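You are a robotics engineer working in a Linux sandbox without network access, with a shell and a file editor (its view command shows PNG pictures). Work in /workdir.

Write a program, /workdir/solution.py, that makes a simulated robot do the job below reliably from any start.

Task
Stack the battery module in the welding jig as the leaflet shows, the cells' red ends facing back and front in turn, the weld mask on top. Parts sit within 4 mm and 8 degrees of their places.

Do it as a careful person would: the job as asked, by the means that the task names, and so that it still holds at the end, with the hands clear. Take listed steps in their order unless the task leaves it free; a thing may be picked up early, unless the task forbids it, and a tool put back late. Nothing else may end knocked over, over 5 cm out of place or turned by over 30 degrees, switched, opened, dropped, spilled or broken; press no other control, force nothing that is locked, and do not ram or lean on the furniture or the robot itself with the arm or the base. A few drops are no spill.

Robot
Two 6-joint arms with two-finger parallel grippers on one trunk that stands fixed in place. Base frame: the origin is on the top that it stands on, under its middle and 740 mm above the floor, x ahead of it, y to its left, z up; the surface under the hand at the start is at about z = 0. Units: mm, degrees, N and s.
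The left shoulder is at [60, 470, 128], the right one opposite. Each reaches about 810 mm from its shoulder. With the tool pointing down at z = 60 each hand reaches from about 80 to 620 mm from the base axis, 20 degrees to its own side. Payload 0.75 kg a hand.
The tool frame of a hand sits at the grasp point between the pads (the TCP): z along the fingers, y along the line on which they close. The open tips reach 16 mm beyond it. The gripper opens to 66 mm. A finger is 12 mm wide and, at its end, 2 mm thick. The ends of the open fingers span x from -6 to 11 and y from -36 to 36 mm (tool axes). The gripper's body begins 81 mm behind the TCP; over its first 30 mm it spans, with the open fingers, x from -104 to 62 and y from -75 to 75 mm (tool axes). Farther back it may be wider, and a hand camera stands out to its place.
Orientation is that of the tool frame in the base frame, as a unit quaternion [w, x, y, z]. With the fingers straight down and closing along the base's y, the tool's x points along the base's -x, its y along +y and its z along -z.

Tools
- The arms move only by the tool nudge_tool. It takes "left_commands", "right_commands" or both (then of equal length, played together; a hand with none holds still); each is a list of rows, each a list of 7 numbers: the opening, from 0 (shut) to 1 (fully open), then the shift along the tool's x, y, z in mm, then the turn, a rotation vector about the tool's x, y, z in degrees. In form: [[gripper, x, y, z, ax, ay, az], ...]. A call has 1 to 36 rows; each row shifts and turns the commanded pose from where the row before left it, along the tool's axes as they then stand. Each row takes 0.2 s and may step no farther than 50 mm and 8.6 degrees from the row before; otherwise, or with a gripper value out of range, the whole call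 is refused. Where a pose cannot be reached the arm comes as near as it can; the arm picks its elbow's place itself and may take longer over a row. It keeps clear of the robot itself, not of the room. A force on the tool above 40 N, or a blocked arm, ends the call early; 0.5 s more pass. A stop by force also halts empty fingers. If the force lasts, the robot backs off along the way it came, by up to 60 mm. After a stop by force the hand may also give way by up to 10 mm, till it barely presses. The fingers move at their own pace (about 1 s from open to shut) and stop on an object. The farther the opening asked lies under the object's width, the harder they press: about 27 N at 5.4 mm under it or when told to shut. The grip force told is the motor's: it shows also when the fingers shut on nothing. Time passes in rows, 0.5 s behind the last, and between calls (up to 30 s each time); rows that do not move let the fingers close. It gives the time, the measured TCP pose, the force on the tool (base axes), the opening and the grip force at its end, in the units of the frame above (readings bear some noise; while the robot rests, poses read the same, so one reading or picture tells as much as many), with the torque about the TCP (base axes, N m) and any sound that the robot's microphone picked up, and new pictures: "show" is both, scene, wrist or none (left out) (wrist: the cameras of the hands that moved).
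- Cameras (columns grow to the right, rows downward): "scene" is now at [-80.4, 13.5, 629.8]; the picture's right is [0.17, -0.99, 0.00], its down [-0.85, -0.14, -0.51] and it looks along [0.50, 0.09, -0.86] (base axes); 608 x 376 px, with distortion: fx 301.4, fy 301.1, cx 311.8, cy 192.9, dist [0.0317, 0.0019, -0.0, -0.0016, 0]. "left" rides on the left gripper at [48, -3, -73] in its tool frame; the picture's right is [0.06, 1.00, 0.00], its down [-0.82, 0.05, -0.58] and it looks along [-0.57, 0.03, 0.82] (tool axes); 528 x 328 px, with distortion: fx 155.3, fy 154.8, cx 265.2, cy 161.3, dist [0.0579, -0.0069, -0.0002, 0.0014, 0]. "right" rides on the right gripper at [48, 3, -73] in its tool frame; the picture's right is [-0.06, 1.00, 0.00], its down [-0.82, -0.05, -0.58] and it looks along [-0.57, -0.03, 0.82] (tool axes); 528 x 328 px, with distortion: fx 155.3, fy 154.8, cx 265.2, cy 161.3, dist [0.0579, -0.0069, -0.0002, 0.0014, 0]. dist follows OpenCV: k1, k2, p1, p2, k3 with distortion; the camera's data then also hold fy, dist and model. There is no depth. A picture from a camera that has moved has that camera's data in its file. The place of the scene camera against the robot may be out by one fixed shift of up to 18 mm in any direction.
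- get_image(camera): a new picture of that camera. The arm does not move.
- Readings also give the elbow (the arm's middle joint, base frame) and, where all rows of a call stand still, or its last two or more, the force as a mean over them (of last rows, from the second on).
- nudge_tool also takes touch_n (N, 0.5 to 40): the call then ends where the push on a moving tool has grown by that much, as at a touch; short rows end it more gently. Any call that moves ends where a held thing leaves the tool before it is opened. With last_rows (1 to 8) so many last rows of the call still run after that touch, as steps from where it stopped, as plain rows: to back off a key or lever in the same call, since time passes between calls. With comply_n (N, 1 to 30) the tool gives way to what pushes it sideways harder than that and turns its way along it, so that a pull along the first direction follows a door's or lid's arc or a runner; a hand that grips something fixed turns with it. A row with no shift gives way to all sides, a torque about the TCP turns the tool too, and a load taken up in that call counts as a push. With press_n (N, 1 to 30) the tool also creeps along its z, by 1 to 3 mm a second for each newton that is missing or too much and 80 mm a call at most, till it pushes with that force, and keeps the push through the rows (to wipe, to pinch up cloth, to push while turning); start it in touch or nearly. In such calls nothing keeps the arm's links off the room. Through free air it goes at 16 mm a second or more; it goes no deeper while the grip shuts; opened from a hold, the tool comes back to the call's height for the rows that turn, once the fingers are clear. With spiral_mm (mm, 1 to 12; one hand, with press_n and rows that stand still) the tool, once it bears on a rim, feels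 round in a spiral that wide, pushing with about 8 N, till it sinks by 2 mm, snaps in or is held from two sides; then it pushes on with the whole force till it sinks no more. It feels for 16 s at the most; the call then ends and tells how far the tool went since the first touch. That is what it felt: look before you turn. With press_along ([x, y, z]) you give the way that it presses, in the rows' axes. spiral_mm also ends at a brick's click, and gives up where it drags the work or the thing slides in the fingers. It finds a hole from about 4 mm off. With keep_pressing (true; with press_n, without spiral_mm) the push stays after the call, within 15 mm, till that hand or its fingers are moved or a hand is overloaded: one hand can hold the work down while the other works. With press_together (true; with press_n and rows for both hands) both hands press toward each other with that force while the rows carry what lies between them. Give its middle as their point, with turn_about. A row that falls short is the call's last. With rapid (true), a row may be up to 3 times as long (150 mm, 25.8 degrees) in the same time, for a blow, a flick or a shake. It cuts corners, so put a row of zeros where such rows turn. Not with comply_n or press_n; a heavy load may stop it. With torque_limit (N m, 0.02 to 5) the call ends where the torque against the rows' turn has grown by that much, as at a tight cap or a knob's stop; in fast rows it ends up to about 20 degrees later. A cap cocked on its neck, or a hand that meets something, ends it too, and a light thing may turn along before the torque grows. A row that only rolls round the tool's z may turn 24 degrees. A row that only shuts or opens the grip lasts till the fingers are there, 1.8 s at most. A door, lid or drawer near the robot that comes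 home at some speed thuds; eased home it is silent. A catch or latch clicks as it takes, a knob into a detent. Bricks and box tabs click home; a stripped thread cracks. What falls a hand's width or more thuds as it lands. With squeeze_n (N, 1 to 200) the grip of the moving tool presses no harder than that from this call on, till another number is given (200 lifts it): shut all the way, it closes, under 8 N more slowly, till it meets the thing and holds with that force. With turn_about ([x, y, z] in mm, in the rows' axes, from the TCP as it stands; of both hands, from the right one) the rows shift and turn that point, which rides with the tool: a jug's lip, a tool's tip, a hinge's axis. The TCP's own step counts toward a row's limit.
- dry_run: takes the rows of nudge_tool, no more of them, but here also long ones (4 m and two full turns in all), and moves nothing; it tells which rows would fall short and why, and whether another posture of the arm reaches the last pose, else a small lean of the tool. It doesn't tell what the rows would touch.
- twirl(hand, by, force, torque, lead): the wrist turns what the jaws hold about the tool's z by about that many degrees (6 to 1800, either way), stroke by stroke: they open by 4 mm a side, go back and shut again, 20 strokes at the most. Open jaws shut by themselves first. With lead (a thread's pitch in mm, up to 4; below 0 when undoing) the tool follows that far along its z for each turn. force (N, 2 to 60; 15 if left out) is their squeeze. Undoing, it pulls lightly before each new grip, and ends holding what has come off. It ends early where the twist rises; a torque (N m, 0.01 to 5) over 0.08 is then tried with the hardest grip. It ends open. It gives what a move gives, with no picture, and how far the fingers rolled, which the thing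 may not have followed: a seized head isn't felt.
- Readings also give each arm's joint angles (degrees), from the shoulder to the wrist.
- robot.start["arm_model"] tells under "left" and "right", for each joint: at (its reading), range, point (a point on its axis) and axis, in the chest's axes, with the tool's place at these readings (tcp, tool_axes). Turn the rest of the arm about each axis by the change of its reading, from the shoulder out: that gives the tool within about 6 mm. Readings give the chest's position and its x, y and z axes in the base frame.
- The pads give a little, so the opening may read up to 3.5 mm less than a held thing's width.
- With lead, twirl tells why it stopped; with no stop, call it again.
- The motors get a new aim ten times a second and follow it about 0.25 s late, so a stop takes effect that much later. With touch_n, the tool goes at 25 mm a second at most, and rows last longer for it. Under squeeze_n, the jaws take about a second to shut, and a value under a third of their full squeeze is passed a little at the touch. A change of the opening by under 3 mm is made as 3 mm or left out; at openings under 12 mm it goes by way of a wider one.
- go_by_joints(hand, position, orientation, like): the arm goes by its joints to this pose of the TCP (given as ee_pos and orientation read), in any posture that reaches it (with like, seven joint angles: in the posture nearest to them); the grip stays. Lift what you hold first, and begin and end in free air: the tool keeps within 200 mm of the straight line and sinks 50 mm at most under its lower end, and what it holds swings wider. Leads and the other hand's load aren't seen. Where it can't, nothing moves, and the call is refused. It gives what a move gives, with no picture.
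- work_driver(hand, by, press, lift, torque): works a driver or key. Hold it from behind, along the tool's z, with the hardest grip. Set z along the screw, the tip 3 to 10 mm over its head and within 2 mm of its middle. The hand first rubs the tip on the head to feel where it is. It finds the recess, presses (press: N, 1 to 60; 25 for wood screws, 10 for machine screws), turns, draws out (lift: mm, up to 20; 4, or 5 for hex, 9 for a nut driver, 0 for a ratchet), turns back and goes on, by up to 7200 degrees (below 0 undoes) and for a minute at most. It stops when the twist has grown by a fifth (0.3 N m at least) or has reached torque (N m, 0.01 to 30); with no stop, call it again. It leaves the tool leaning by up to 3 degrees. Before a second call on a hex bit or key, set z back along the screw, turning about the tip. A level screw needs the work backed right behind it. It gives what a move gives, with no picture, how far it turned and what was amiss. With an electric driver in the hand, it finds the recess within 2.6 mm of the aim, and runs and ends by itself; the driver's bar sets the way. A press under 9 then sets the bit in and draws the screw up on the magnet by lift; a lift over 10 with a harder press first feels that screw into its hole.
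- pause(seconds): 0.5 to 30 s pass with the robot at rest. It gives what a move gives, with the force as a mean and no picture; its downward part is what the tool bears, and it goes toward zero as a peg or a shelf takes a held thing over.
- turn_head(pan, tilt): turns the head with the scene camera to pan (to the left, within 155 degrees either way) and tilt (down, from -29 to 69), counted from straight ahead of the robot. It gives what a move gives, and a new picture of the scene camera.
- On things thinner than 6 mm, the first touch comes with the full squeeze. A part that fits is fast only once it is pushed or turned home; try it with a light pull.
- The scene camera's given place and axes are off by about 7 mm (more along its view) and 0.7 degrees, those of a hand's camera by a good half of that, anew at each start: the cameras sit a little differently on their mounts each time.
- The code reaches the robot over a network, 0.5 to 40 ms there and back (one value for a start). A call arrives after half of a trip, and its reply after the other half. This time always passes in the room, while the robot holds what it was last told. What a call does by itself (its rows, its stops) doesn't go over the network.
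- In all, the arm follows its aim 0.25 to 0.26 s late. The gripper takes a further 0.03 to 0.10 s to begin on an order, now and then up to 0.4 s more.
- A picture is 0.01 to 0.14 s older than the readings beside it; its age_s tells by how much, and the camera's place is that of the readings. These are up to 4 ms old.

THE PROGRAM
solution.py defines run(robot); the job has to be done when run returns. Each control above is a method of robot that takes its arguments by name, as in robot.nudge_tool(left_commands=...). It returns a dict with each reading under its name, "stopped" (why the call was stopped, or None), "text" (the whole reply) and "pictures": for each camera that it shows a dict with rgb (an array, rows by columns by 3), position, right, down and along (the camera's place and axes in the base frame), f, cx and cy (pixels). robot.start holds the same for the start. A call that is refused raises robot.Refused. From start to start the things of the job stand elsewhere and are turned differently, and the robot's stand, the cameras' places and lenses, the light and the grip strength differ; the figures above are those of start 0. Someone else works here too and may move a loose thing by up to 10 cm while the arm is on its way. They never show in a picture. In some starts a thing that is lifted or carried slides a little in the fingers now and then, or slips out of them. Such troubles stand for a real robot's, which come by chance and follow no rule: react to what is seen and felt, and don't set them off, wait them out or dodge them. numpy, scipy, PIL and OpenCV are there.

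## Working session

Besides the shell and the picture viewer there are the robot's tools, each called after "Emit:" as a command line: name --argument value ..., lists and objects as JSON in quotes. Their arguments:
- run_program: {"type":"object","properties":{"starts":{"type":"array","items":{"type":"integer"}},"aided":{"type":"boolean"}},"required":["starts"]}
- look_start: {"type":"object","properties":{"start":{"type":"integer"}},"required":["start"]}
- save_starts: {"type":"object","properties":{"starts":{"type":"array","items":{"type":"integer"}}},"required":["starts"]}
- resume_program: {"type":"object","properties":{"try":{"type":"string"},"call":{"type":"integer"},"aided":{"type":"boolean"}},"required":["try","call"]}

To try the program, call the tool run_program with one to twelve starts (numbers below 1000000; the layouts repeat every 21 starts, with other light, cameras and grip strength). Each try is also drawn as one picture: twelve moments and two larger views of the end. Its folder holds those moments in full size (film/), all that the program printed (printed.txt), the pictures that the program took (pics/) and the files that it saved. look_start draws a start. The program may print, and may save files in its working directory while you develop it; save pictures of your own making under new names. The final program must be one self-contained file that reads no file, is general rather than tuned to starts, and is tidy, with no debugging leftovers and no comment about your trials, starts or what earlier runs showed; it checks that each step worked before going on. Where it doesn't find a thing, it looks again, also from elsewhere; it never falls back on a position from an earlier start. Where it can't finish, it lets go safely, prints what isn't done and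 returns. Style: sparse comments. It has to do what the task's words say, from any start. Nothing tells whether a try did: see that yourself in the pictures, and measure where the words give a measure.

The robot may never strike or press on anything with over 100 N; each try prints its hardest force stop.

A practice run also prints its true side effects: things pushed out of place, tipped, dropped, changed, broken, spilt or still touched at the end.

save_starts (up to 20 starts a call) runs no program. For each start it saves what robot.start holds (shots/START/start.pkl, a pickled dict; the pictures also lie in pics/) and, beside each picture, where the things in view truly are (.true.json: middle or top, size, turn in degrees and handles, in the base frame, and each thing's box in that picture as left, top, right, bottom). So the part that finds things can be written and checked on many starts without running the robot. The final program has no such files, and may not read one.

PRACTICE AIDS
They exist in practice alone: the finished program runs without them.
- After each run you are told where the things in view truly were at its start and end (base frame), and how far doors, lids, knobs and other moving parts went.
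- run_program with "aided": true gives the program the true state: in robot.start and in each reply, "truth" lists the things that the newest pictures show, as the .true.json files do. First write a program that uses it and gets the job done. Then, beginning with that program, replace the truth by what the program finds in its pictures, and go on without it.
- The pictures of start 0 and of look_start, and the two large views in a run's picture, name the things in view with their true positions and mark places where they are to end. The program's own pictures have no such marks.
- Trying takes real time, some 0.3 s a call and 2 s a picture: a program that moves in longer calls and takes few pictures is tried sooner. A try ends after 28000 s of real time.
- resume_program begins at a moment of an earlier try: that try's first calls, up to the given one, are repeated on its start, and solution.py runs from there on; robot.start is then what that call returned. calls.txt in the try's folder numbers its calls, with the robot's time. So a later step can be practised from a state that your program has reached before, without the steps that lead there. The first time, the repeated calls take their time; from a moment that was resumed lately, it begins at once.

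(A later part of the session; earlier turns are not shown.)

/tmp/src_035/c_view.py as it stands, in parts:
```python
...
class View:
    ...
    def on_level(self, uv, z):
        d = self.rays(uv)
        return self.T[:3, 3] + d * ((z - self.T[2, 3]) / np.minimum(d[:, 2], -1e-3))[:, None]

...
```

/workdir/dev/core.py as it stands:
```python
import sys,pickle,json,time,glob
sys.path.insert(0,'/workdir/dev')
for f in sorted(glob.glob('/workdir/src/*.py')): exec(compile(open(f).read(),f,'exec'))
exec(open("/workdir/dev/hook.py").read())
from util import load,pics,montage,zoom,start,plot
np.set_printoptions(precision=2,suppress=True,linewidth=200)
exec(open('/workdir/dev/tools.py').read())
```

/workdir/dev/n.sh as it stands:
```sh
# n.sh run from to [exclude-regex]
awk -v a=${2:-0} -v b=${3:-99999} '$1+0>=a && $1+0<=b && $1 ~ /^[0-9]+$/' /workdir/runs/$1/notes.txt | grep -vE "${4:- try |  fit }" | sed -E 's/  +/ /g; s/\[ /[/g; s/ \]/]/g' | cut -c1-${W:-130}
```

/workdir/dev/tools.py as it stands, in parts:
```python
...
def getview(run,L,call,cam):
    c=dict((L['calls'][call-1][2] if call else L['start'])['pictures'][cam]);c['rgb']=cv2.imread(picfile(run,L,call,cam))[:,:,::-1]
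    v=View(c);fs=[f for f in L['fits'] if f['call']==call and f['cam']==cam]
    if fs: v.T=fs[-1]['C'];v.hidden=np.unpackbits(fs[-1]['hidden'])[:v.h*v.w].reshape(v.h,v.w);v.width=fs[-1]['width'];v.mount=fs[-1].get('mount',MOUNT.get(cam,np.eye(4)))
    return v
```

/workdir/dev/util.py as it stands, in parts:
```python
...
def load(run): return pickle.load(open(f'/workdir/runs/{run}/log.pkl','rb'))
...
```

View /workdir/pics/a.png

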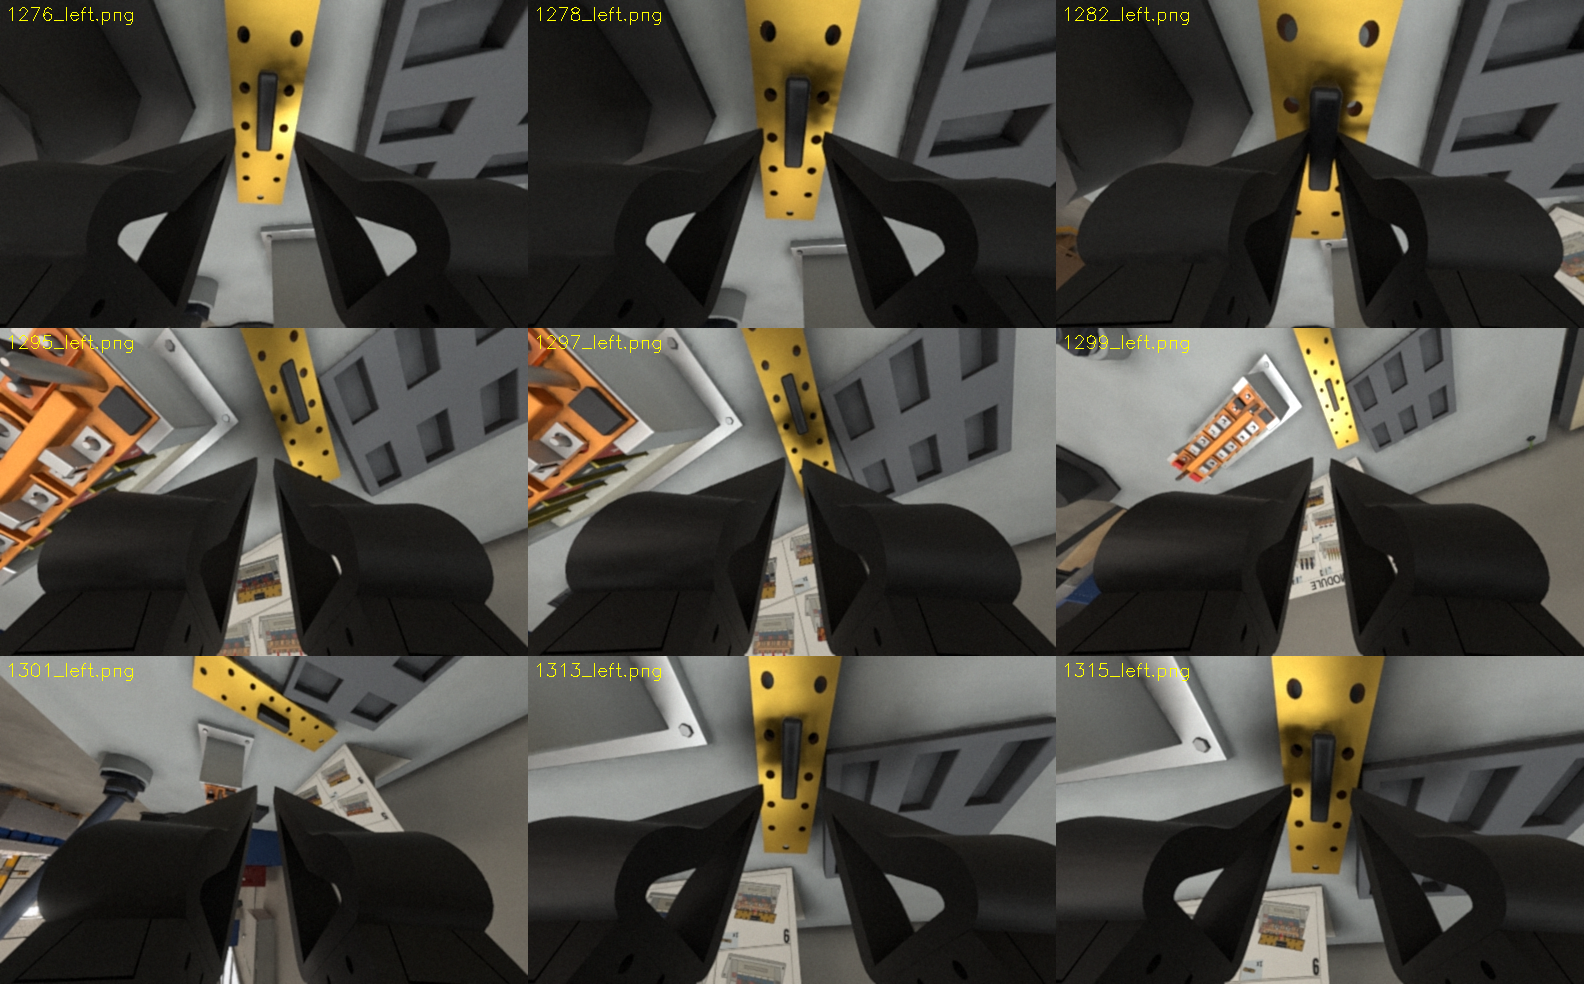

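```bash
cd /workdir; cat > dev/mont.py <<'E'
import glob,cv2,numpy as np,sys
run,a,b=sys.argv[1],int(sys.argv[2]),int(sys.argv[3]);cols=int(sys.argv[4]) if len(sys.argv)>4 else 3
fs=sorted((int(f.split('/')[-1].split('_')[0]),f) for f in glob.glob(f'/workdir/runs/{run}/pics/*.png') if f.split('/')[-1][0].isdigit())
fs=[f for n,f in fs if a<=n<=b][:cols*3]
ims=[cv2.resize(cv2.imread(f),(528,328)) for f in fs]
for i,f in zip(ims,fs): cv2.putText(i,f.split('/')[-1],(5,20),0,.6,(0,255,255),1)
while len(ims)%cols: ims.append(ims[0]*0)
cv2.imwrite('/workdir/pics/a.png',np.vstack([np.hstack(ims[k:k+cols]) for k in range(0,len(ims),cols)]))
E
python dev/mont.py 039_start105 1322 1342 3; cd dev; python - <<'E'
from core import *
L=load('039_start105')
for c in (1228,1259):
    n,k,d=L['calls'][c-1]; print(len(k['left_commands']),d['left_ee_pos'],d['left_orientation'],d['left_gripper_width'],d['text'][-300:]); print(np.array(k['left_commands'])[:19].round(0)[:,1:].T)
E
```

```text
36 [320.5, 250.5, 220.0] [-0.01, 0.061, 0.998, 0.001] 0.0 ints allow a turn about the tool's z of: [200.0, -140.0]
chest position: [-0.1, 0.0, 128.0]
chest axes: [[1.0, 0.0, 0.0], [0.0, 1.0, 0.0], [0.0, 0.0, 1.0]]
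head pan, tilt: [-0.1, 58.1]
heard: thud
stopped in row 18 (left hand): the held thing left the tool; the commanded pose is now the measured one
[[ -3.  -4.  -8.  -9. -10. -11. -12. -12. -13. -12. -12. -11. -10.  -9.  -7.  -5.  -4.  -2.   0.]
 [  2.   7.  10.   9.   7.   6.   4.   2.  -0.  -2.  -4.  -6.  -7.  -9. -10. -11. -12. -12. -12.]
 [  1.  -7. -10. -10. -10. -10. -10. -10.  -9.  -9.  -9.  -9.  -9.  -9.  -8.  -8.  -8.  -8.  -8.]
 [  1.  -0.  -0.  -0.  -0.  -0.  -0.  -0.  -0.  -0.  -0.  -0.  -0.  -0.  -0.  -0.  -0.  -0.  -0.]
 [  0.   0.   0.   0.   0.   0.   0.   0.   0.   0.  -0.  -0.  -0.  -0.  -0.  -0.  -0.  -0.  -0.]
 [ -2.  -4.  -6.  -6.  -6.  -6.  -6.  -6.  -6.  -6.  -6.  -6.  -6.  -6.  -6.  -6.  -6.  -6.  -6.]]
21 [322.4, 288.0, 222.6] [-0.017, 0.128, 0.992, 0.0] 0.0 oints allow a turn about the tool's z of: [190.0, -150.0]
chest position: [-0.1, 0.0, 128.0]
chest axes: [[1.0, 0.0, 0.0], [0.0, 1.0, 0.0], [0.0, 0.0, 1.0]]
head pan, tilt: [-0.1, 58.1]
heard: thud
stopped in row 7 (left hand): the held thing left the tool; the commanded pose is now the measured one
[[ -1.  -2.  -1.   1.   4.   6.  -4.  -5.  -6.  -7.  -8.  -8.  -9. -10. -11. -12. -13. -14. -11.]
 [ -1.  -1.  -1.  -0.   1.   2. -16. -16. -16. -16. -16. -16. -16. -15. -15. -15. -14. -14. -10.]
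 [ -9. -19. -30. -30. -29. -29.   1.  -2.  -2.  -1.  -1.  -1.  -0.  -0.   0.   1.   1.   1.   1.]
 [  0.   0.   0.   0.   0.  -0.  -1.  -0.  -0.  -0.  -0.  -0.  -0.  -0.  -0.  -0.  -0.  -0.  -0.]
 [  0.   0.   0.   0.   0.   0.   1.  -0.  -0.  -0.  -0.  -0.  -0.  -0.  -0.  -0.  -0.  -0.  -0.]
 [  0.   0.   0.   0.   0.   0.   5.   6.   6.   6.   6.   6.   6.   6.   6.   6.   6.   6.   4.]]
```

View /workdir/pics/a.png

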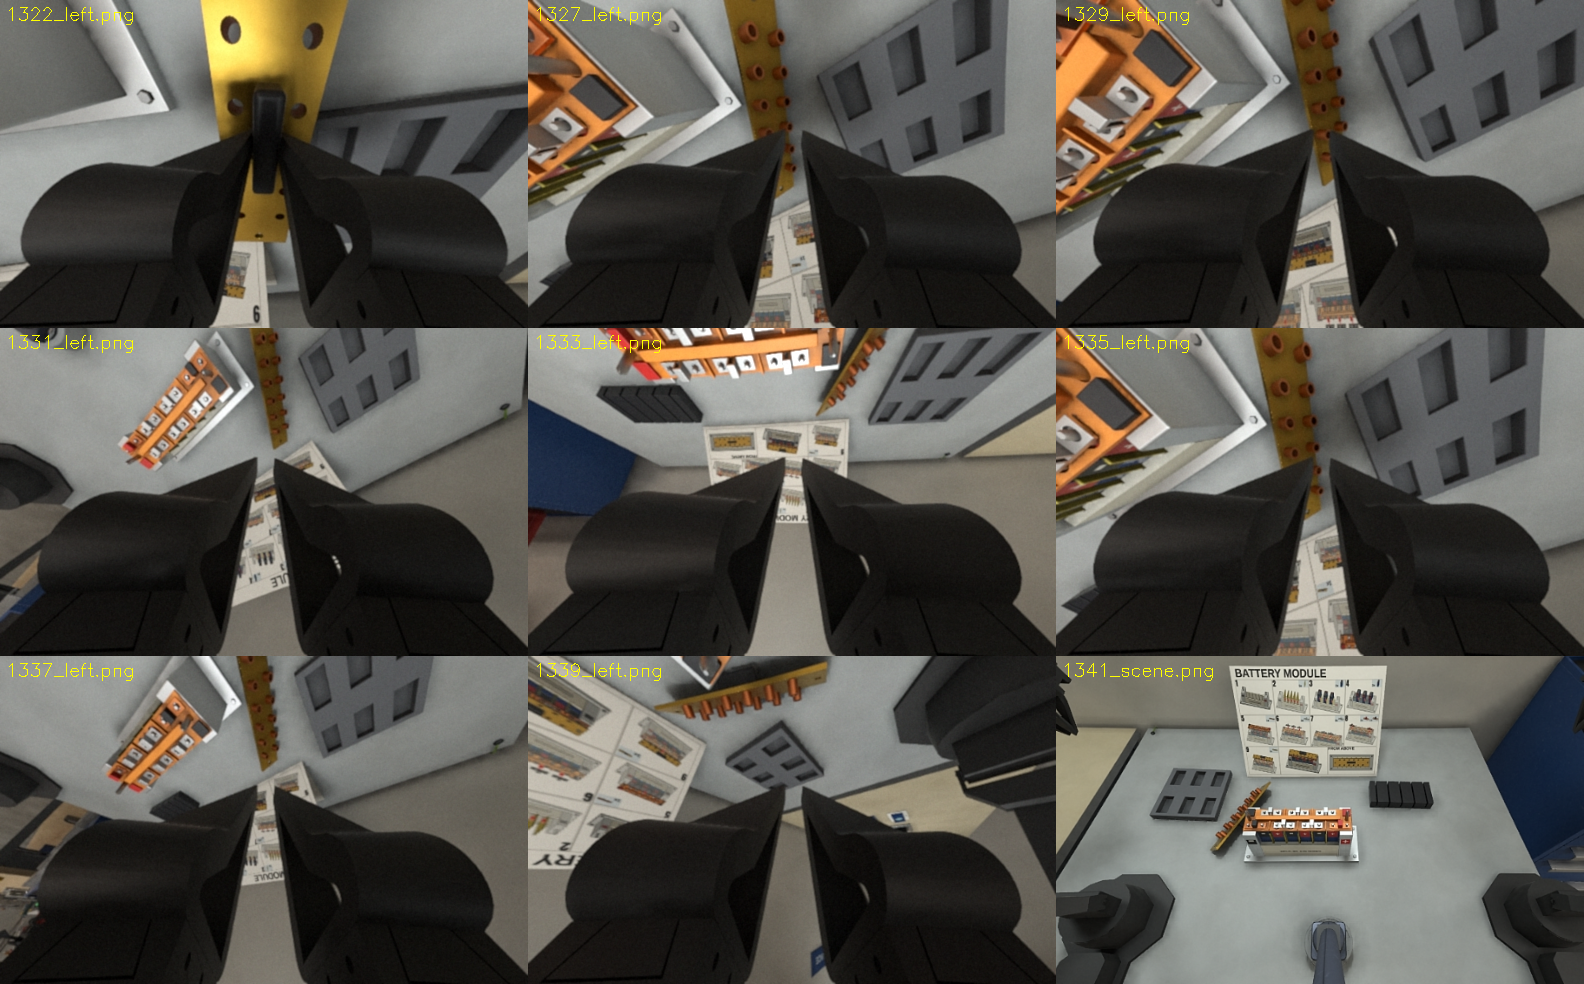

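```bash
cd /workdir; W=130 bash dev/n.sh 039_start102 1030 1240 ' try | fit '; echo; W=130 bash dev/n.sh 039_start100 520 640 ' try | fit '; echo;  W=130 bash dev/n.sh 039_start101 800 1000 ' try | fit '; W=130 bash dev/n.sh 039_start105 225 260 ' try | fit '
```

```text
1030 seat 0.87 1.05 [-1.1 1.7 -0.9 0.3 0.6 -0.1]
1034 placed black link [-1. 0.8 1. 0.1 -0. 0.5]
1034 checkpoint 2
1043 carry red link right [144.9 -360.9 0. 0.1 -0. 144.7] lean 10.00 16.80 0.00 False
1049 grip miss [0.1 -0.8 -0.1 0. -0.3 -0.1]
1050 width 13.80
1051 draw 20 [18.8 6.8 10.] 0.00
1055 depth 7.13 7.21
1055 put red link False [280. 0. 0. 0. 0. 0.]
1062 sink 5.71 [-1.2 -2.9 -2.7 -0. 0. 0.1]
1064 seat -0.24 -0.14 [-0.1 -1.6 0.2 -0.2 0.1 -0.2]
1068 placed red link [0.9 1.6 -0.1 0. 0. 0.3]
1068 carry red link right [280.9 1.6 -0.1 0. 0. 0.3] lean 0.00 12.00 0.00 False
1077 grip miss [-0.2 -0.3 -0.1 -0.2 -0.2 -0.3]
1078 width 9.90
1080 depth 10.00 9.91
1080 put red link True [-18. -96.9 125.2 0. 0. 0.]
1098 peck True [-0.5 0.5 1. 0.1 -0.1 0.4]
1100 entry 6.80 0 -3.74 -3.63 [-0.2 -0.1 0. 0.1 -0.7 0.4]
1102 seat 1.60 1.75 [-0.6 -1.2 -1.6 -0.2 -0.5 0.2]
1106 placed red link [-0.1 0.4 -0.3 0. -0.1 -0.1]
1106 checkpoint 1
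1106 shove mask right 66.00 [362.5 -295. 50.8 68.9 166.3 0.] [73.5 -73.5 0.]
1117 TROUBLE no hand can bring the mask to its place
1120 leads mask 0.20 [399. -585.2] mask 0.20 [432. -597.2]
1122 leads mask 0.66 [-60. 269.8] mask 0.39 [-48. 221.8]
1132 tumble 0.20 [83.5 -23. 64.3] False [-66.3 274.3 17.2] [-0. -0. 1.]
1159 carry mask left [-66.3 274.3 0. -0. 0. -178.5] lean 0.00 15.40 0.00 False
1170 grip miss [0.1 0.2 0.4 -0. -0.3 0.1]
1171 width 13.80
1172 draw 10 [-9.4 -3.4 3.9] 0.00
1176 depth 17.50 17.45
1176 put mask True [0. 0. 127.2 0. 0. 0.]
1194 peck False [-1.3 -1.7 0.8 -0.6 0.2 0.1]
1195 entry 16.40 0 -1.53 -0.84 [-1.3 0.6 0. -0.2 0.4 0.3]
1204 peck True [0.1 0.2 -0. -0. -0.1 -0.2]
1205 entry 16.40 1 -1.33 -0.93 [-0.2 0.7 0. -0.2 -0.1 -0.2]
1213 peck True [-0.1 0.2 0.2 -0.2 -0. 0.2]
1214 entry 16.40 2 -0.42 0.30 [-0.4 1.2 0. -0.3 0.1 0.2]
1219 peck True [-0.5 -0.6 -0.9 0.1 0.2 0.4]
1221 entry 16.40 3 -3.30 -2.57 [-1. -0.8 0. -0.3 0.3 0.4]
1222 sink 4 [-0.3 -0.7 -0.3 -0.2 -0.2 0.3]
1224 seat 1.45 2.32 [-0.4 -0.5 -1.5 0.4 -0.1 0.1]
1228 placed mask [-0. -0.4 -0.1 0. 0. -0.]

521 seat 6.65 7.00 [-0.7 0. -6.7 1.1 0.2 -0.2]
524 seat 7.37 7.52 [-0.1 -1.6 -7.4 -0.3 0.2 -0.2]
527 seat 6.13 6.21 [-0.6 -0.9 -6.1 0.3 0. 0.1]
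530 seat 5.98 6.26 [0.1 -0.5 -6. 0.6 0.3 -0.1]
537 tipped [0.1 -1.2 0.7 -0.2 -0.2 0.5]
538 slid [0.3 -4.5 -0.4 -0. 0.1 -0.]
540 entry 102 0 -14.54 -14.51 [-0.8 0.4 -0. -0.1 -0. -0.3]
545 tipped [-1.2 0.8 -0.7 0.4 -0.2 -0.2]
546 slid [-3.6 -0.9 1.7 -0.3 -0.2 -0.1]
548 entry 58.60 0 -12.77 -12.68 [0.1 0.4 -0. 0.2 0.1 -0.1]
549 sink 27.83 [0.2 0.9 -2.2 0.2 0.1 0.]
550 sink 12.02 [0.4 0.4 -2.3 0.1 0.1 -0.3]
551 sink 4 [0.4 -0.8 -6.2 -0. 0.1 -0.2]
553 seat 7.66 7.77 [0.1 -1.1 -7.7 -0.1 0.2 -0.1]
556 seat 7.03 7.14 [0.1 -1.2 -7. 0.2 0.1 -0.]
559 seat 7.05 7.44 [-0.4 -0.2 -7. 0.9 0.3 0.1]
562 seat 7.32 7.44 [0.3 -0.7 -7.3 0.3 0.1 0.1]
565 seat 6.96 7.04 [-0.2 -1.1 -7. 0.2 0.1 0.1]
568 seat 6.97 7.33 [-0.5 -0.2 -7. 0.6 0.4 0.]
568 TROUBLE the cell does not go down
575 put cell True [52. -0.3 3.7 0. 0. 0.1]
582 peck True [0.4 -0.3 -0.1 -0.2 0.1 0.6]
584 entry 15.00 0 -4.97 -4.84 [-1.2 0.6 0. -0.1 0.2 0.4]
586 seat -0.35 -0.17 [-1.4 0.7 0.3 0.1 0.3 0.2]
590 placed cell [0.6 0. -0.5 -0.1 0.3 -0.]
590 carry cell left [411.5 264.1 5.5 0. 0. -3.6] lean 0.00 58.00 0.00 False
598 grip miss [-0.5 0.4 0.2 0. 0.2 -0.3]
599 width 55.60
601 depth 43.00 42.99
601 put cell True [0. -16.1 12. 0. 0. 180.]
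612 tipped [-0.9 -0.5 0.3 -0. -0.2 -0.3]
613 slid [0.2 -3.6 -2.8 0.6 0. -0.3]
615 entry 102 0 -15.03 -14.99 [0.1 -0.5 0. 0. 0.1 -0.1]
622 tipped [0.3 -0.4 -0.7 0. -0.3 -0.2]
623 slid [-3.6 -0.6 1.8 -0.2 -0.2 -0.]
625 entry 58.60 0 -12.68 -12.51 [-0.9 0.9 -0. 0.2 0.3 0.2]
626 sink 27.92 [-0.5 1.5 -1. 0.4 0.3 0.2]
627 sink 10.88 [-0.5 1.5 -1.6 0.5 0.4 0.2]
628 sink 4 [-0.4 1.6 -1. 0.5 0.3 0.2]
630 seat 0.77 1.00 [-0.5 1.5 -0.8 0.3 0.3 0.2]
634 placed cell [-0.3 0.2 0.7 -0.2 -0.3 -0.3]
634 checkpoint 10
634 carry cell left [415.8 325.6 3.8 -0.1 0.3 -3.6] lean 18.00 58.00 0.00 False

806 grip miss [0.1 0.2 -0. -0.3 -0.1 -0.5]
807 width 8.70
809 depth 10.00 9.35
809 put link True [18. 0. 125.2 0. 0. 0.]
820 peck True [-0. 0.3 0.8 0.3 0.2 -0.1]
822 entry 6.80 0 -4.61 -4.49 [-0.9 -0.7 0. 0.3 0. -0.1]
824 seat 0.40 0.59 [0.1 -0. -0.4 -0.4 0.1 -0.1]
828 placed link [0.4 -0.3 0.7 -0.2 -0.2 0.]
828 checkpoint 6
828 carry link right [461.8 -470.9 -0.3 -0.1 -0. 18.4] lean 0.00 12.00 0.00 False
838 grip miss [0.3 -0.3 0. 0. -0.1 0.2]
839 width 8.70
841 depth 10.00 10.73
841 put link True [18. -64.6 125.2 0. 0. 0.]
856 peck True [-0.3 -0.5 -0.4 -0.1 0.3 -0.2]
857 entry 6.80 0 0.68 1.14 [-0.9 -3.3 0. -0.9 0.6 -0.3]
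861 peck True [0.3 0.2 0.3 -0.2 0. 0.]
863 entry 6.80 1 -5.93 -5.86 [0.5 0.4 -0. -0.1 -0. -0.1]
865 seat 0.80 0.96 [0.3 -0.1 -0.8 -0.4 0. -0.1]
869 placed link [0.5 -0.2 0.8 -0.1 -0.2 0.2]
869 checkpoint 5
869 carry link right [434.6 -91.2 -0.2 0. -0. 132.7] lean 0.00 12.00 0.00 False
879 grip miss [-0.7 -0.2 -0.4 -0.3 0.4 0.2]
880 width 8.70
882 shifted link right 0.22 0.43 [-9.3 0. 15.1 -0. -11.7 -0.] [] 2.07
882 depth 10.00 -6.37
882 TROUBLE the link hangs too low in the fingers
883 put link False [435.3 -90.8 -0.1 0. 0. 132.5]
885 shifted link right 0.25 0.75 [-0.9 0. 8.9 -0. -17.6 0.] [] 2.89
888 sink 9.26 [-1.9 -1.6 -2.3 -0.3 0.5 -0.1]
890 seat -4.60 -4.47 [1.6 0.6 4.6 0.1 -0.3 -0.]
898 TROUBLE the link is not where it should be
905 leads link 1.00 [453. -114.2] link 0.33 [486. -111.2] link 0.24 [363. -102.2] link 0.23 [267. 227.8] link 0.18 [504. -21.2] li
912 confirm link 1 0.46 107.91 0.01 [278.9 253.5 -0.1 0. -0.7 3.]
912 confirm link 2 0.29 82.97 0.38 [278.8 247.8 -0.1 0. -0.2 2.8]
912 confirm link 3 0.23 98.91 0.19 [278.5 259.6 0.3 -0.1 -0.1 -178.8]
916 leads link 1.00 [438. -168.2] link 0.93 [480. 443.8] link 0.60 [177. 566.8] link 0.59 [708. 551.8] link 0.57 [69. 263.8] link 
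918 confirm link 0 0.37 117.16 0.74 [435.4 -175.6 0.2 0.1 -0.1 133.6]
918 confirm link 1 0.56 130.99 0.74 [435.4 -175.7 0.3 0.1 0.2 -46.4]
918 confirm link 2 0.27 173.34 0.74 [434.8 -176.1 0.4 -0.2 0.1 133.3]
918 confirm link 3 0.40 112.92 0.62 [443.3 -167.9 -0.1 -0.2 -0.2 -46.]
927 carry link right [358.6 -110.3 -0.1 -0. -0. 96.6] lean 30.00 16.80 0.00 False
933 grip miss [0.4 0.7 -0.4 0.3 -0.2 0.2]
934 width 13.80
936 depth 5.50 5.89
937 put link False [100. 0. 0. 0. 0. 0.]
951 sink 5.26 [0.5 0.3 0.7 -0. 0.3 -0.1]
953 seat 1.30 1.34 [1. -0. -1.3 -0. -0.2 0.1]
957 placed link [0.7 1.1 0. -0. 0. -0.4]
972 carry link right [99.3 -1.1 0. -0. -0.1 179.6] lean 20.00 12.00 0.00 False
1000 grip miss [-0.4 -0. -0. 0.2 -0.1 0.2]
229 grip miss [0.3 0.5 -0.8 0.1 0.2 -0.1]
230 width 2.00
232 depth 31.29 31.66
232 put plate True [0. 0. 12. 0. 0. 0.]
237 shifted plate left 0.50 0.73 [3.1 -0.2 12.3 -0.1 -3.4 0.1] [np.float64(33.52127108716511)] 35.41
237 shifted plate right 0.42 0.67 [2. -0. 9. -0.1 -3.7 0.1] [np.float64(14.252474965838733)] 35.88
237 TROUBLE a pose is out of reach
240 put plate True [0.9 0.3 6.2 0. 0. -0.]
258 peck False [1.5 1.2 1.9 0.2 -0.6 0.2]
260 entry 24.00 0 -4.21 -3.92 [-0.2 0.5 -0. -0. -0.5 0.2]
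```

```bash
cd /workdir; W=170 bash dev/n.sh 039_start102 0 40 ' try ' | grep -v 'fit .* \(jig\|stand\)' | head -30; for r in runs/*_start{18,39,60,81}; do echo $r $(grep -E 'sweep mask|carry mask|confirm mask' $r/notes.txt | cut -c1-75 | tr -s ' '); done; grep -h "carry mask" runs/0[23]*/notes.txt | sed -E 's/.*\[ *//; s/ +/ /g' | awk '{print int($1), int($2)}' | sort -n | uniq | head -12 | tr '\n' ';'; grep -h "carry carrier" runs/0[23]*/notes.txt | sed -E 's/.*\[ *//; s/ +/ /g' | awk '{print int($1), int($2)}' | sort -n | uniq | head -8 | tr '\n' ';';  grep -h "carry .*link" runs/0[23]*/notes.txt | sed -E 's/.*\[ *//; s/ +/ /g' | awk '{print int($1), int($2)}' | sort -n | uniq | head -12 | tr '\n' ';'
```

```text
3 jig 0.63 290.08 [146.8 -33.3 3.4 0.1 -0.3 0.2]
4 leaflet 0.83 150.00 [411.4 -47.1 2.2 0. -0.2 0.1]
4 fit 4 leaflet 0.83 150 [0. -0. 2.2 0. -0.2 -0.] chi 0.93
5 table 0.79 124.00 [638.5 -32.2 -0.2 0. -0.1 0.3]
5 fit 6 table 0.82 119 [0.1 0.1 -0.3 0. -0.1 -0.] chi 0.32
5 sweep tray 0.76 [273. 269.8 0. 0. 0. 8.]
5 fit 7 tray 0.66 104 [1.8 -0.9 0.7 0. -0.1 -0.9] chi 0.62
5 sweep rack 0.71 [312. -318.2 0. 0. 0. 0.]
5 fit 8 rack 0.57 75 [5.4 -6.3 -0.3 0.1 -0. -1.] chi 1.00
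5 sweep carrier 0.99 [6. -264.2 0. 0. 0. 172.]
5 fit 9 carrier 0.63 324 [1.3 0.1 0.6 0.1 -0. 1.3] chi 0.67
5 sweep mask 0.63 [351. -330.2 0. 0. 0. 4.]
5 fit 10 mask 0.00 24 [-1.1 -0. -0. 0. 0. -0.4] chi 0.16
13 offsets left 4 [-0.5 -0.3 -0.2 0. 3.1 2.1] [141.9 -29.7 -0.1 -0. -0. 0.2]
22 offsets right 4 [1.9 0.3 -0.2 -3.2 -1. 3.5] [145.6 -30.4 -0.1 -0. -0. 0.5]
24 leads link 1.00 [102. -288.2] link 1.00 [321. 2.8] link 0.99 [459. -324.2] link 0.98 [342. -117.2] link 0.91 [270. 458.8] link 0.81 [-48. 155.8] link 0.78 [-45. 290.8]
26 confirm link 0 0.72 90.77 0.67 [104.7 -286.3 -0.6 0.1 -0. 30.2]
26 fit 20 link 0.72 90 [-0. 0. -0.4 0. -0. 0.] chi 0.41
29 confirm link 0 0.64 105.38 0.84 [321.9 6.1 0.4 -0.1 0.2 142.9]
29 fit 21 link 0.63 106 [-0. 0. 0.3 0.1 0.1 -0.1] chi 0.42
32 confirm link 0 0.67 118.70 0.57 [449.3 -322.4 -2.8 0.2 0.2 89.8]
32 fit 22 link 0.65 119 [-0.4 0.1 -2.1 0.1 0.1 -0.1] chi 2.20
34 confirm link 0 0.59 96.83 0.72 [338.9 -113.3 -0.9 0. 0. 48.3]
34 fit 23 link 0.59 96 [-0.1 -0. -0.6 0. 0. -0.] chi 0.58
37 confirm link 0 0.63 109.05 0.03 [260.3 452. 0.9 0.3 -0.1 -7.6]
37 confirm link 0 0.18 105.44 -0.24 [263.8 481.7 -0.7 0. 0. -6.3]
runs/004_start18
runs/026_start18 5 sweep mask 1.00 [-48. 286.4 0. 0. 0. 0. ]
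runs/023_start39 5 sweep mask 1.00 [-57. 282.8 0. 0. 0. 0. ] 1162 carry mask left 3.31 [ 0. 0. 127.2 0. 0. 0. ] lean 0.00 1
runs/028_start60 5 sweep mask 0.73 [-45. 265.6 0. 0. 0. 0. ] 1127 carry mask left [-63.9 275.6 0.1 0.1 0. 1.3] lean 0.00 13.40
runs/033_start81 5 sweep mask 1.00 [-57. 283.6 0. 0. 0. 0. ]
-66 274;-63 275;0 0;18 309;18 310;45 312;74 282;75 282;76 282;78 232;79 280;83 280;-25 -242;0 0;9 -260;10 -260;11 -261;48 -241;49 -241;52 -276;-18 -32;-18 -96;-18 32;-18 96;-15 -111;-13 -144;13 148;14 -171;15 -171;15 148;15 149;16 -171;grep: runs/004_start18/notes.txt: No such file or directory
```

```bash
cd /workdir; for d in runs/02[3-9]* runs/03[1359]*; do [ -f $d/notes.txt ] && grep -A1 ' sweep ' $d/notes.txt | awk -v r=$(basename $d) '/sweep/{k=$3;s=$4; getline l; split(l,a," "); if (a[2]!="fit" || a[5]<0.4 || s<0.5) print r,k,s,a[2],a[5],a[6]}'; done; cd dev; python - <<'E'
from core import *
import cv2
for run in ('035_start91','035_start92'):
    L=load(run)
    f=[f for f in L['fits'] if f['kind']=='table'][0]
    v=getview(run,L,f['call'],'scene'); v.T=f['C']
    print(run,(f['C']@f['T'])[:3,3], v.on_level([[300,v.h-1],[100,v.h-1],[500,v.h-1]],0).round())
    g=v.rgb.mean(2)
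    for u in (150,450):
        col=g[-60:,u-10:u+10].mean(1); k=np.abs(np.diff(col)).argmax()+v.h-60; print(k,np.abs(np.diff(col)).max(),v.on_level([[u,k+.5]],0))
E
```

```text
023_start34 tray 0.48 fit 0.77 72
039_start102 mask 0.63 fit 0.00 24
035_start91 [754.59  71.44  -2.72] [[-104.   20.    0.]
 [ -99.  400.    0.]
 [-100. -366.    0.]]
356 55.32554 [[-71.65 317.24   0.  ]]
355 34.2194 [[ -70.34 -279.41    0.  ]]
035_start92 [757.41  53.39  -0.75] [[-139.   27.    0.]
 [-131.  441.    0.]
 [-133. -387.    0.]]
335 57.261276 [[-64.93 366.02   0.  ]]
337 22.416885 [[ -70.62 -306.88    0.  ]]
```

```bash
cd /workdir; cat src/a_geom.py; cat dev/t_mc.py; cat dev/tools.py | head -60
```

```text
import contextlib
import heapq
import itertools
import re

import cv2
import numpy as np
from scipy.spatial.transform import Rotation

RAD = np.pi / 180
UP = np.array([0, 0, 1.0])


# ---------------------------------------------------------------- geometry

def rot(vec):
    return cv2.Rodrigues(np.asarray(vec, float) * RAD)[0]


def rotvec(R):
    return Rotation.from_matrix(R).as_rotvec(degrees=True)


def pose(p=(0, 0, 0), R=None, yaw=0.0):
    T = np.eye(4)
    T[:3, :3] = rot([0, 0, yaw]) if R is None else R
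    T[:3, 3] = p
    return T


def inv(T):
    return pose(-T[:3, :3].T @ T[:3, 3], T[:3, :3].T)


def apply(T, X):
    return np.asarray(X, float) @ T[:3, :3].T + T[:3, 3]


def twist(x):
    return pose(x[:3], rot(x[3:]))


def untwist(T):
    return np.r_[T[:3, 3], rotvec(T[:3, :3])]


def skew(v):
    return np.array([[0, -v[2], v[1]], [v[2], 0, -v[0]], [-v[1], v[0], 0.0]])


def adjoint(T):
    R = T[:3, :3]
    return np.block([[R, skew(T[:3, 3]) @ R * RAD], [np.zeros((3, 3)), R]])


def spread(sigmas, frame=None):
    """Covariance of a small motion (mm, degrees) whose sigmas are given in `frame`."""
    A = np.diag(np.asarray(sigmas, float))
    if frame is not None:
        A = adjoint(frame) @ A
    return A @ A.T


def yaw_of(T):
    return np.degrees(np.arctan2(T[1, 0] - T[0, 1], T[0, 0] + T[1, 1]))


def wrap(a, period=360):
    return (a + period / 2) % period - period / 2


def flat(T, z=None):
    return pose([T[0, 3], T[1, 3], T[2, 3] if z is None else z], yaw=yaw_of(T))


def tilt_of(T):
    return np.degrees(np.arccos(np.clip(T[2, 2], -1, 1)))


def upright(T):
    return tilt_of(T) < 7


def norm(v, axis=None):
    return np.linalg.norm(v, axis=axis)


def unit(v):
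    return v / (norm(v) + 1e-9)


def rigid(R):
    u, _, v = np.linalg.svd(np.asarray(R, float))
    return u @ v


def ramp(x, a, b):
    return np.clip((x - a) / (b - a), 0, 1)


def square(middle, half):
    return middle[0] - half, middle[0] + half, middle[1] - half, middle[1] + half


def raised(T, height, up=UP):
    return pose(height * up) @ T
from fake import *
import core,fake
def middle(t): return getattr(t.shape,'middle',np.array([0,0,7.]))
def getjob(run,left):
    L=load(run);fake.start=lambda i:L['start'];r=Fake(0)
    for c,s in L['states'].items():
        job=restore(s,r)
        if len(job.todo)==left: break
    else: return None
    r.body=job.body;r.dry=0;job.tested={}
    for t in job.world.things: t.tried=[]
    for a in job.arms: r.q[a.hand]=a.q.copy();r.c[a.hand]=np.array(a.command);a.parked=True
    return job
def sim(job,t,place,log):
    w=job.world
    def pick(arm,th,g):
        log.append(f'{arm.hand[0]}{g.lean:.0f}/{g.thick:.0f}{"s" if g.skew else ""}')
        job.belief.set(th,inv(g.T),SURE);th.holder,th.base,arm.held,arm.grip=arm,None,th,g
    def put(arm,p,turn=0):
        th=arm.held;th.holder=arm.held=None;th.place=p;w.locate(th,p.T@pose(yaw=turn),ROUGH,p.base);log.append('J' if p is place else f'({p.T[0,3]:.0f},{p.T[1,3]:.0f},t{tilt_of(p.T):.0f})')
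    job.pick,job.put=pick,put
    for k in range(6):
        try: job.bring([t],place)
        except Trouble as e: log.append('!'+str(e)[:12]);return False
        if t.place is place: return True
    return False
def drop(job,t,rng,rests):
    w=job.world;a=w.where(t)[:2,3];b=job.belief[job.jig][:2,3];room=Room(w,[t]);balls=shape_balls(t.shape)
    while True:
        p=a+(b-a)*rng.uniform(0,1)+rng.normal(size=2)*70
        R=pose(yaw=rng.uniform(0,360))@rests[rng.integers(len(rests))]
        T=pose([*(p-apply(R,middle(t))[:2]),0])@R
        if room.clearance(T,balls,floor=False)>2 and p[0]>-20 and foot_gap(apply(T,balls[:,:3])).min()>-5: return T
if __name__=='__main__':
    kind=sys.argv[1];n=int(sys.argv[2]);seed=int(sys.argv[3]);only=[int(x) for x in sys.argv[4:]]
    runs=['028_start%d'%i for i in(43,49,69,72,54,68,60,61,57)];ok=0
    for i in only or range(n):
        rng=np.random.default_rng(seed*1000+i);run=runs[i%len(runs)]
        job=getjob(run,int(rng.integers(*{'cell':(10,16),'link':(4,9)}[kind])));w=job.world
        t=next((t for t in w.known() if t.kind==kind and not t.done),None)
        if not t: continue
        T=drop(job,t,rng,t.shape.rests[kind=='cell':]);w.locate(t,T,ROUGH);t.handled=True
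        log=[];t0=time.time();res=sim(job,t,job.todo[0][1],log);ok+=res
        print(i,run[9:],apply(T,middle(t)).round(),T[:3,2].round(1),'OK' if res else 'FAIL',' '.join(log),'dry',job.robot.dry,f'{time.time()-t0:.0f}s',flush=True)
    print(ok)
def draw(view,fits,s=3,crop=None,guess=False):
    im=np.clip(view.rgb,0,255).astype('uint8').copy()
    im[view.hidden>0]=im[view.hidden>0]//2+np.array([0,50,0],'uint8')
    im=cv2.resize(im,None,fx=s,fy=s,interpolation=cv2.INTER_CUBIC)
    for f in fits:
        if guess:
            for u in Edges(view,f.shape,f.guess,f.others).uv: cv2.circle(im,tuple(np.round((u+.5)*s-.5).astype(int).tolist()),0,(0,255,255),-1)
        if not hasattr(f,'edges'): continue
        for u,r in zip(f.edges.uv,f.offset):
            c=(255,0,0) if np.isnan(r) else (0,200,0) if abs(r)<.5 else (255,0,255)
            cv2.circle(im,tuple(np.round((u+.5)*s-.5).astype(int).tolist()),1,c,-1)
    if crop: im=im[int(crop[1]*s):int((crop[1]+crop[3])*s),int(crop[0]*s):int((crop[0]+crop[2])*s)]
    return im
def geomfit(build,g,free,items,iters=4,verbose=True,reach=2.5):
    """items: list of [view,T,prior,others]; joint refinement of geometry parameters and poses (priors stay at the first T)"""
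    counts=[];orig=Shape.count
    def rec(self,n): c=orig(self,n);counts.append(c);return c
    g=dict(g);T0=[it[1] for it in items]
    for it in range(iters):
        counts.clear();Shape.count=rec;S=build(g);dS=[]
        for k in free:
            c=iter(counts);Shape.count=lambda self,n:next(c)
            dS.append(build({**g,k:g[k]+.01}))
        Shape.count=orig
        H=np.eye(len(free))*.02;b=np.zeros(len(free));fits=[]
        for item,Tp in zip(items,T0):
            v,T,prior,others=item[:4]
            f=Fit(v,S,Tp,prior,others,wide=True);fits.append(f)
            if f.score<.15: continue
            item[1]=f.T;e=Edges(v,S,f.T,others);d,sure=e.match(np.full(len(e.uv),reach if it<iters-2 else 1.5))
            Jg=[]
            for s2 in dS:
                dX=(s2.point-S.point)[e.idx]/.01;dr=(s2.radius-S.radius)[e.idx]/.01
                rad=S.radius[e.idx];dX=dX+(e.X-S.point[e.idx])*(dr/np.where(rad==0,1,rad))[:,None]
                Jg.append((e.J[:,:3]*dX).sum(1))
            Jg=np.array(Jg).T;w=e.weight*sure/(1+(d/.6)**2);w*=min(1,150/w.sum())/.49
            info=np.linalg.inv(prior+1e-8*np.eye(6));x0=untwist(inv(Tp)@f.T)
            A=e.J.T@(e.J*w[:,None])+info;B=e.J.T@(Jg*w[:,None])
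            H+=Jg.T@(Jg*w[:,None])-B.T@np.linalg.solve(A,B);b+=Jg.T@(w*d)-B.T@np.linalg.solve(A,e.J.T@(w*d)-info@x0)
        x=np.linalg.solve(H,b);sd=np.sqrt(np.diag(np.linalg.inv(H)))
        for k,dx in zip(free,x): g[k]+=dx
        if verbose and it in(0,iters-1): print(' '.join(f'{k}={g[k]:.2f}({s:.2f})' for k,s in zip(free,sd)));print('  scores',np.array([f.score for f in fits]))
    return g,fits
def views():
    out={}
    for k,d in pickle.load(open('/workdir/dev/views.pkl','rb')).items():
        v=View.__new__(View);v.__dict__=d;out[k]=v
    return out
def ortho(v,T,z,w,h,s):
    """top-down resampling about frame T at height z; image right=-y, up=+x"""
    a,b=np.meshgrid(-(np.arange(w*s)/s-w/2),-(np.arange(h*s)/s-h/2));X=apply(T,np.stack([b,a,a*0+z],-1))
    im=np.clip(cv2.remap(v.rgb,v.pixels(X).astype('float32'),None,cv2.INTER_CUBIC),0,255).astype('uint8')
    for y in range(-(w//20)*10,w//2,10): cv2.line(im,(int((w/2-y)*s),0),(int((w/2-y)*s),10 if y%50 else 20),(255,0,255),1)
    for x in range(-(h//20)*10,h//2,10): cv2.line(im,(0,int((h/2-x)*s)),(10 if x%50 else 20,int((h/2-x)*s)),(255,0,255),1)
    return im
def tri(*obs):
    A=np.zeros((3,3));b=np.zeros(3)
    for v,uv in obs:
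        d=v.rays(uv)[0];d/=norm(d);P=np.eye(3)-np.outer(d,d);A+=P;b+=P@v.T[:3,3]
    return np.linalg.solve(A,b)
```

```bash
cd /workdir; ls; wc -l src/*.py; cat build.py; ls runs | tail -30
```

```text
build.py
dev
pics
runs
shots
solution.py
src
start0
   106 src/a_geom.py
   106 src/b_shape.py
   280 src/c_view.py
   261 src/d_models.py
   116 src/e_kin.py
   275 src/f_arm.py
   315 src/g_world.py
   258 src/h_rig.py
   560 src/i_job.py
  2277 total
import sys,glob
src=''.join(open(f).read() for f in sorted(glob.glob('/workdir/src/*.py')))
if 'final' in sys.argv:
    src=''.join(l for l in src.splitlines(True) if not l.rstrip().endswith('#dev'))
else:
    src+='\n\n'+open('/workdir/dev/hook.py').read()+'\nreal_run=run\n'
    for f in sys.argv[1:]: src+=open(f).read()
    src+='\ndef run(robot): dev_run(robot, real_run)\n'
open('/workdir/solution.py','w').write(src)
compile(src,'solution.py','exec');print(len(src.splitlines()),'lines')
033_start82
033_start84
034_start80
035_start85
035_start86
035_start87
035_start88
035_start89
035_start90
035_start91
035_start92
035_start93
035_start94
035_start95
035_start96
036_start0
037_start93
038_start91
039_start100
039_start101
039_start102
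039_start103
039_start105
039_start106
039_start107
039_start108
039_start109
039_start97
039_start98
039_start99
```

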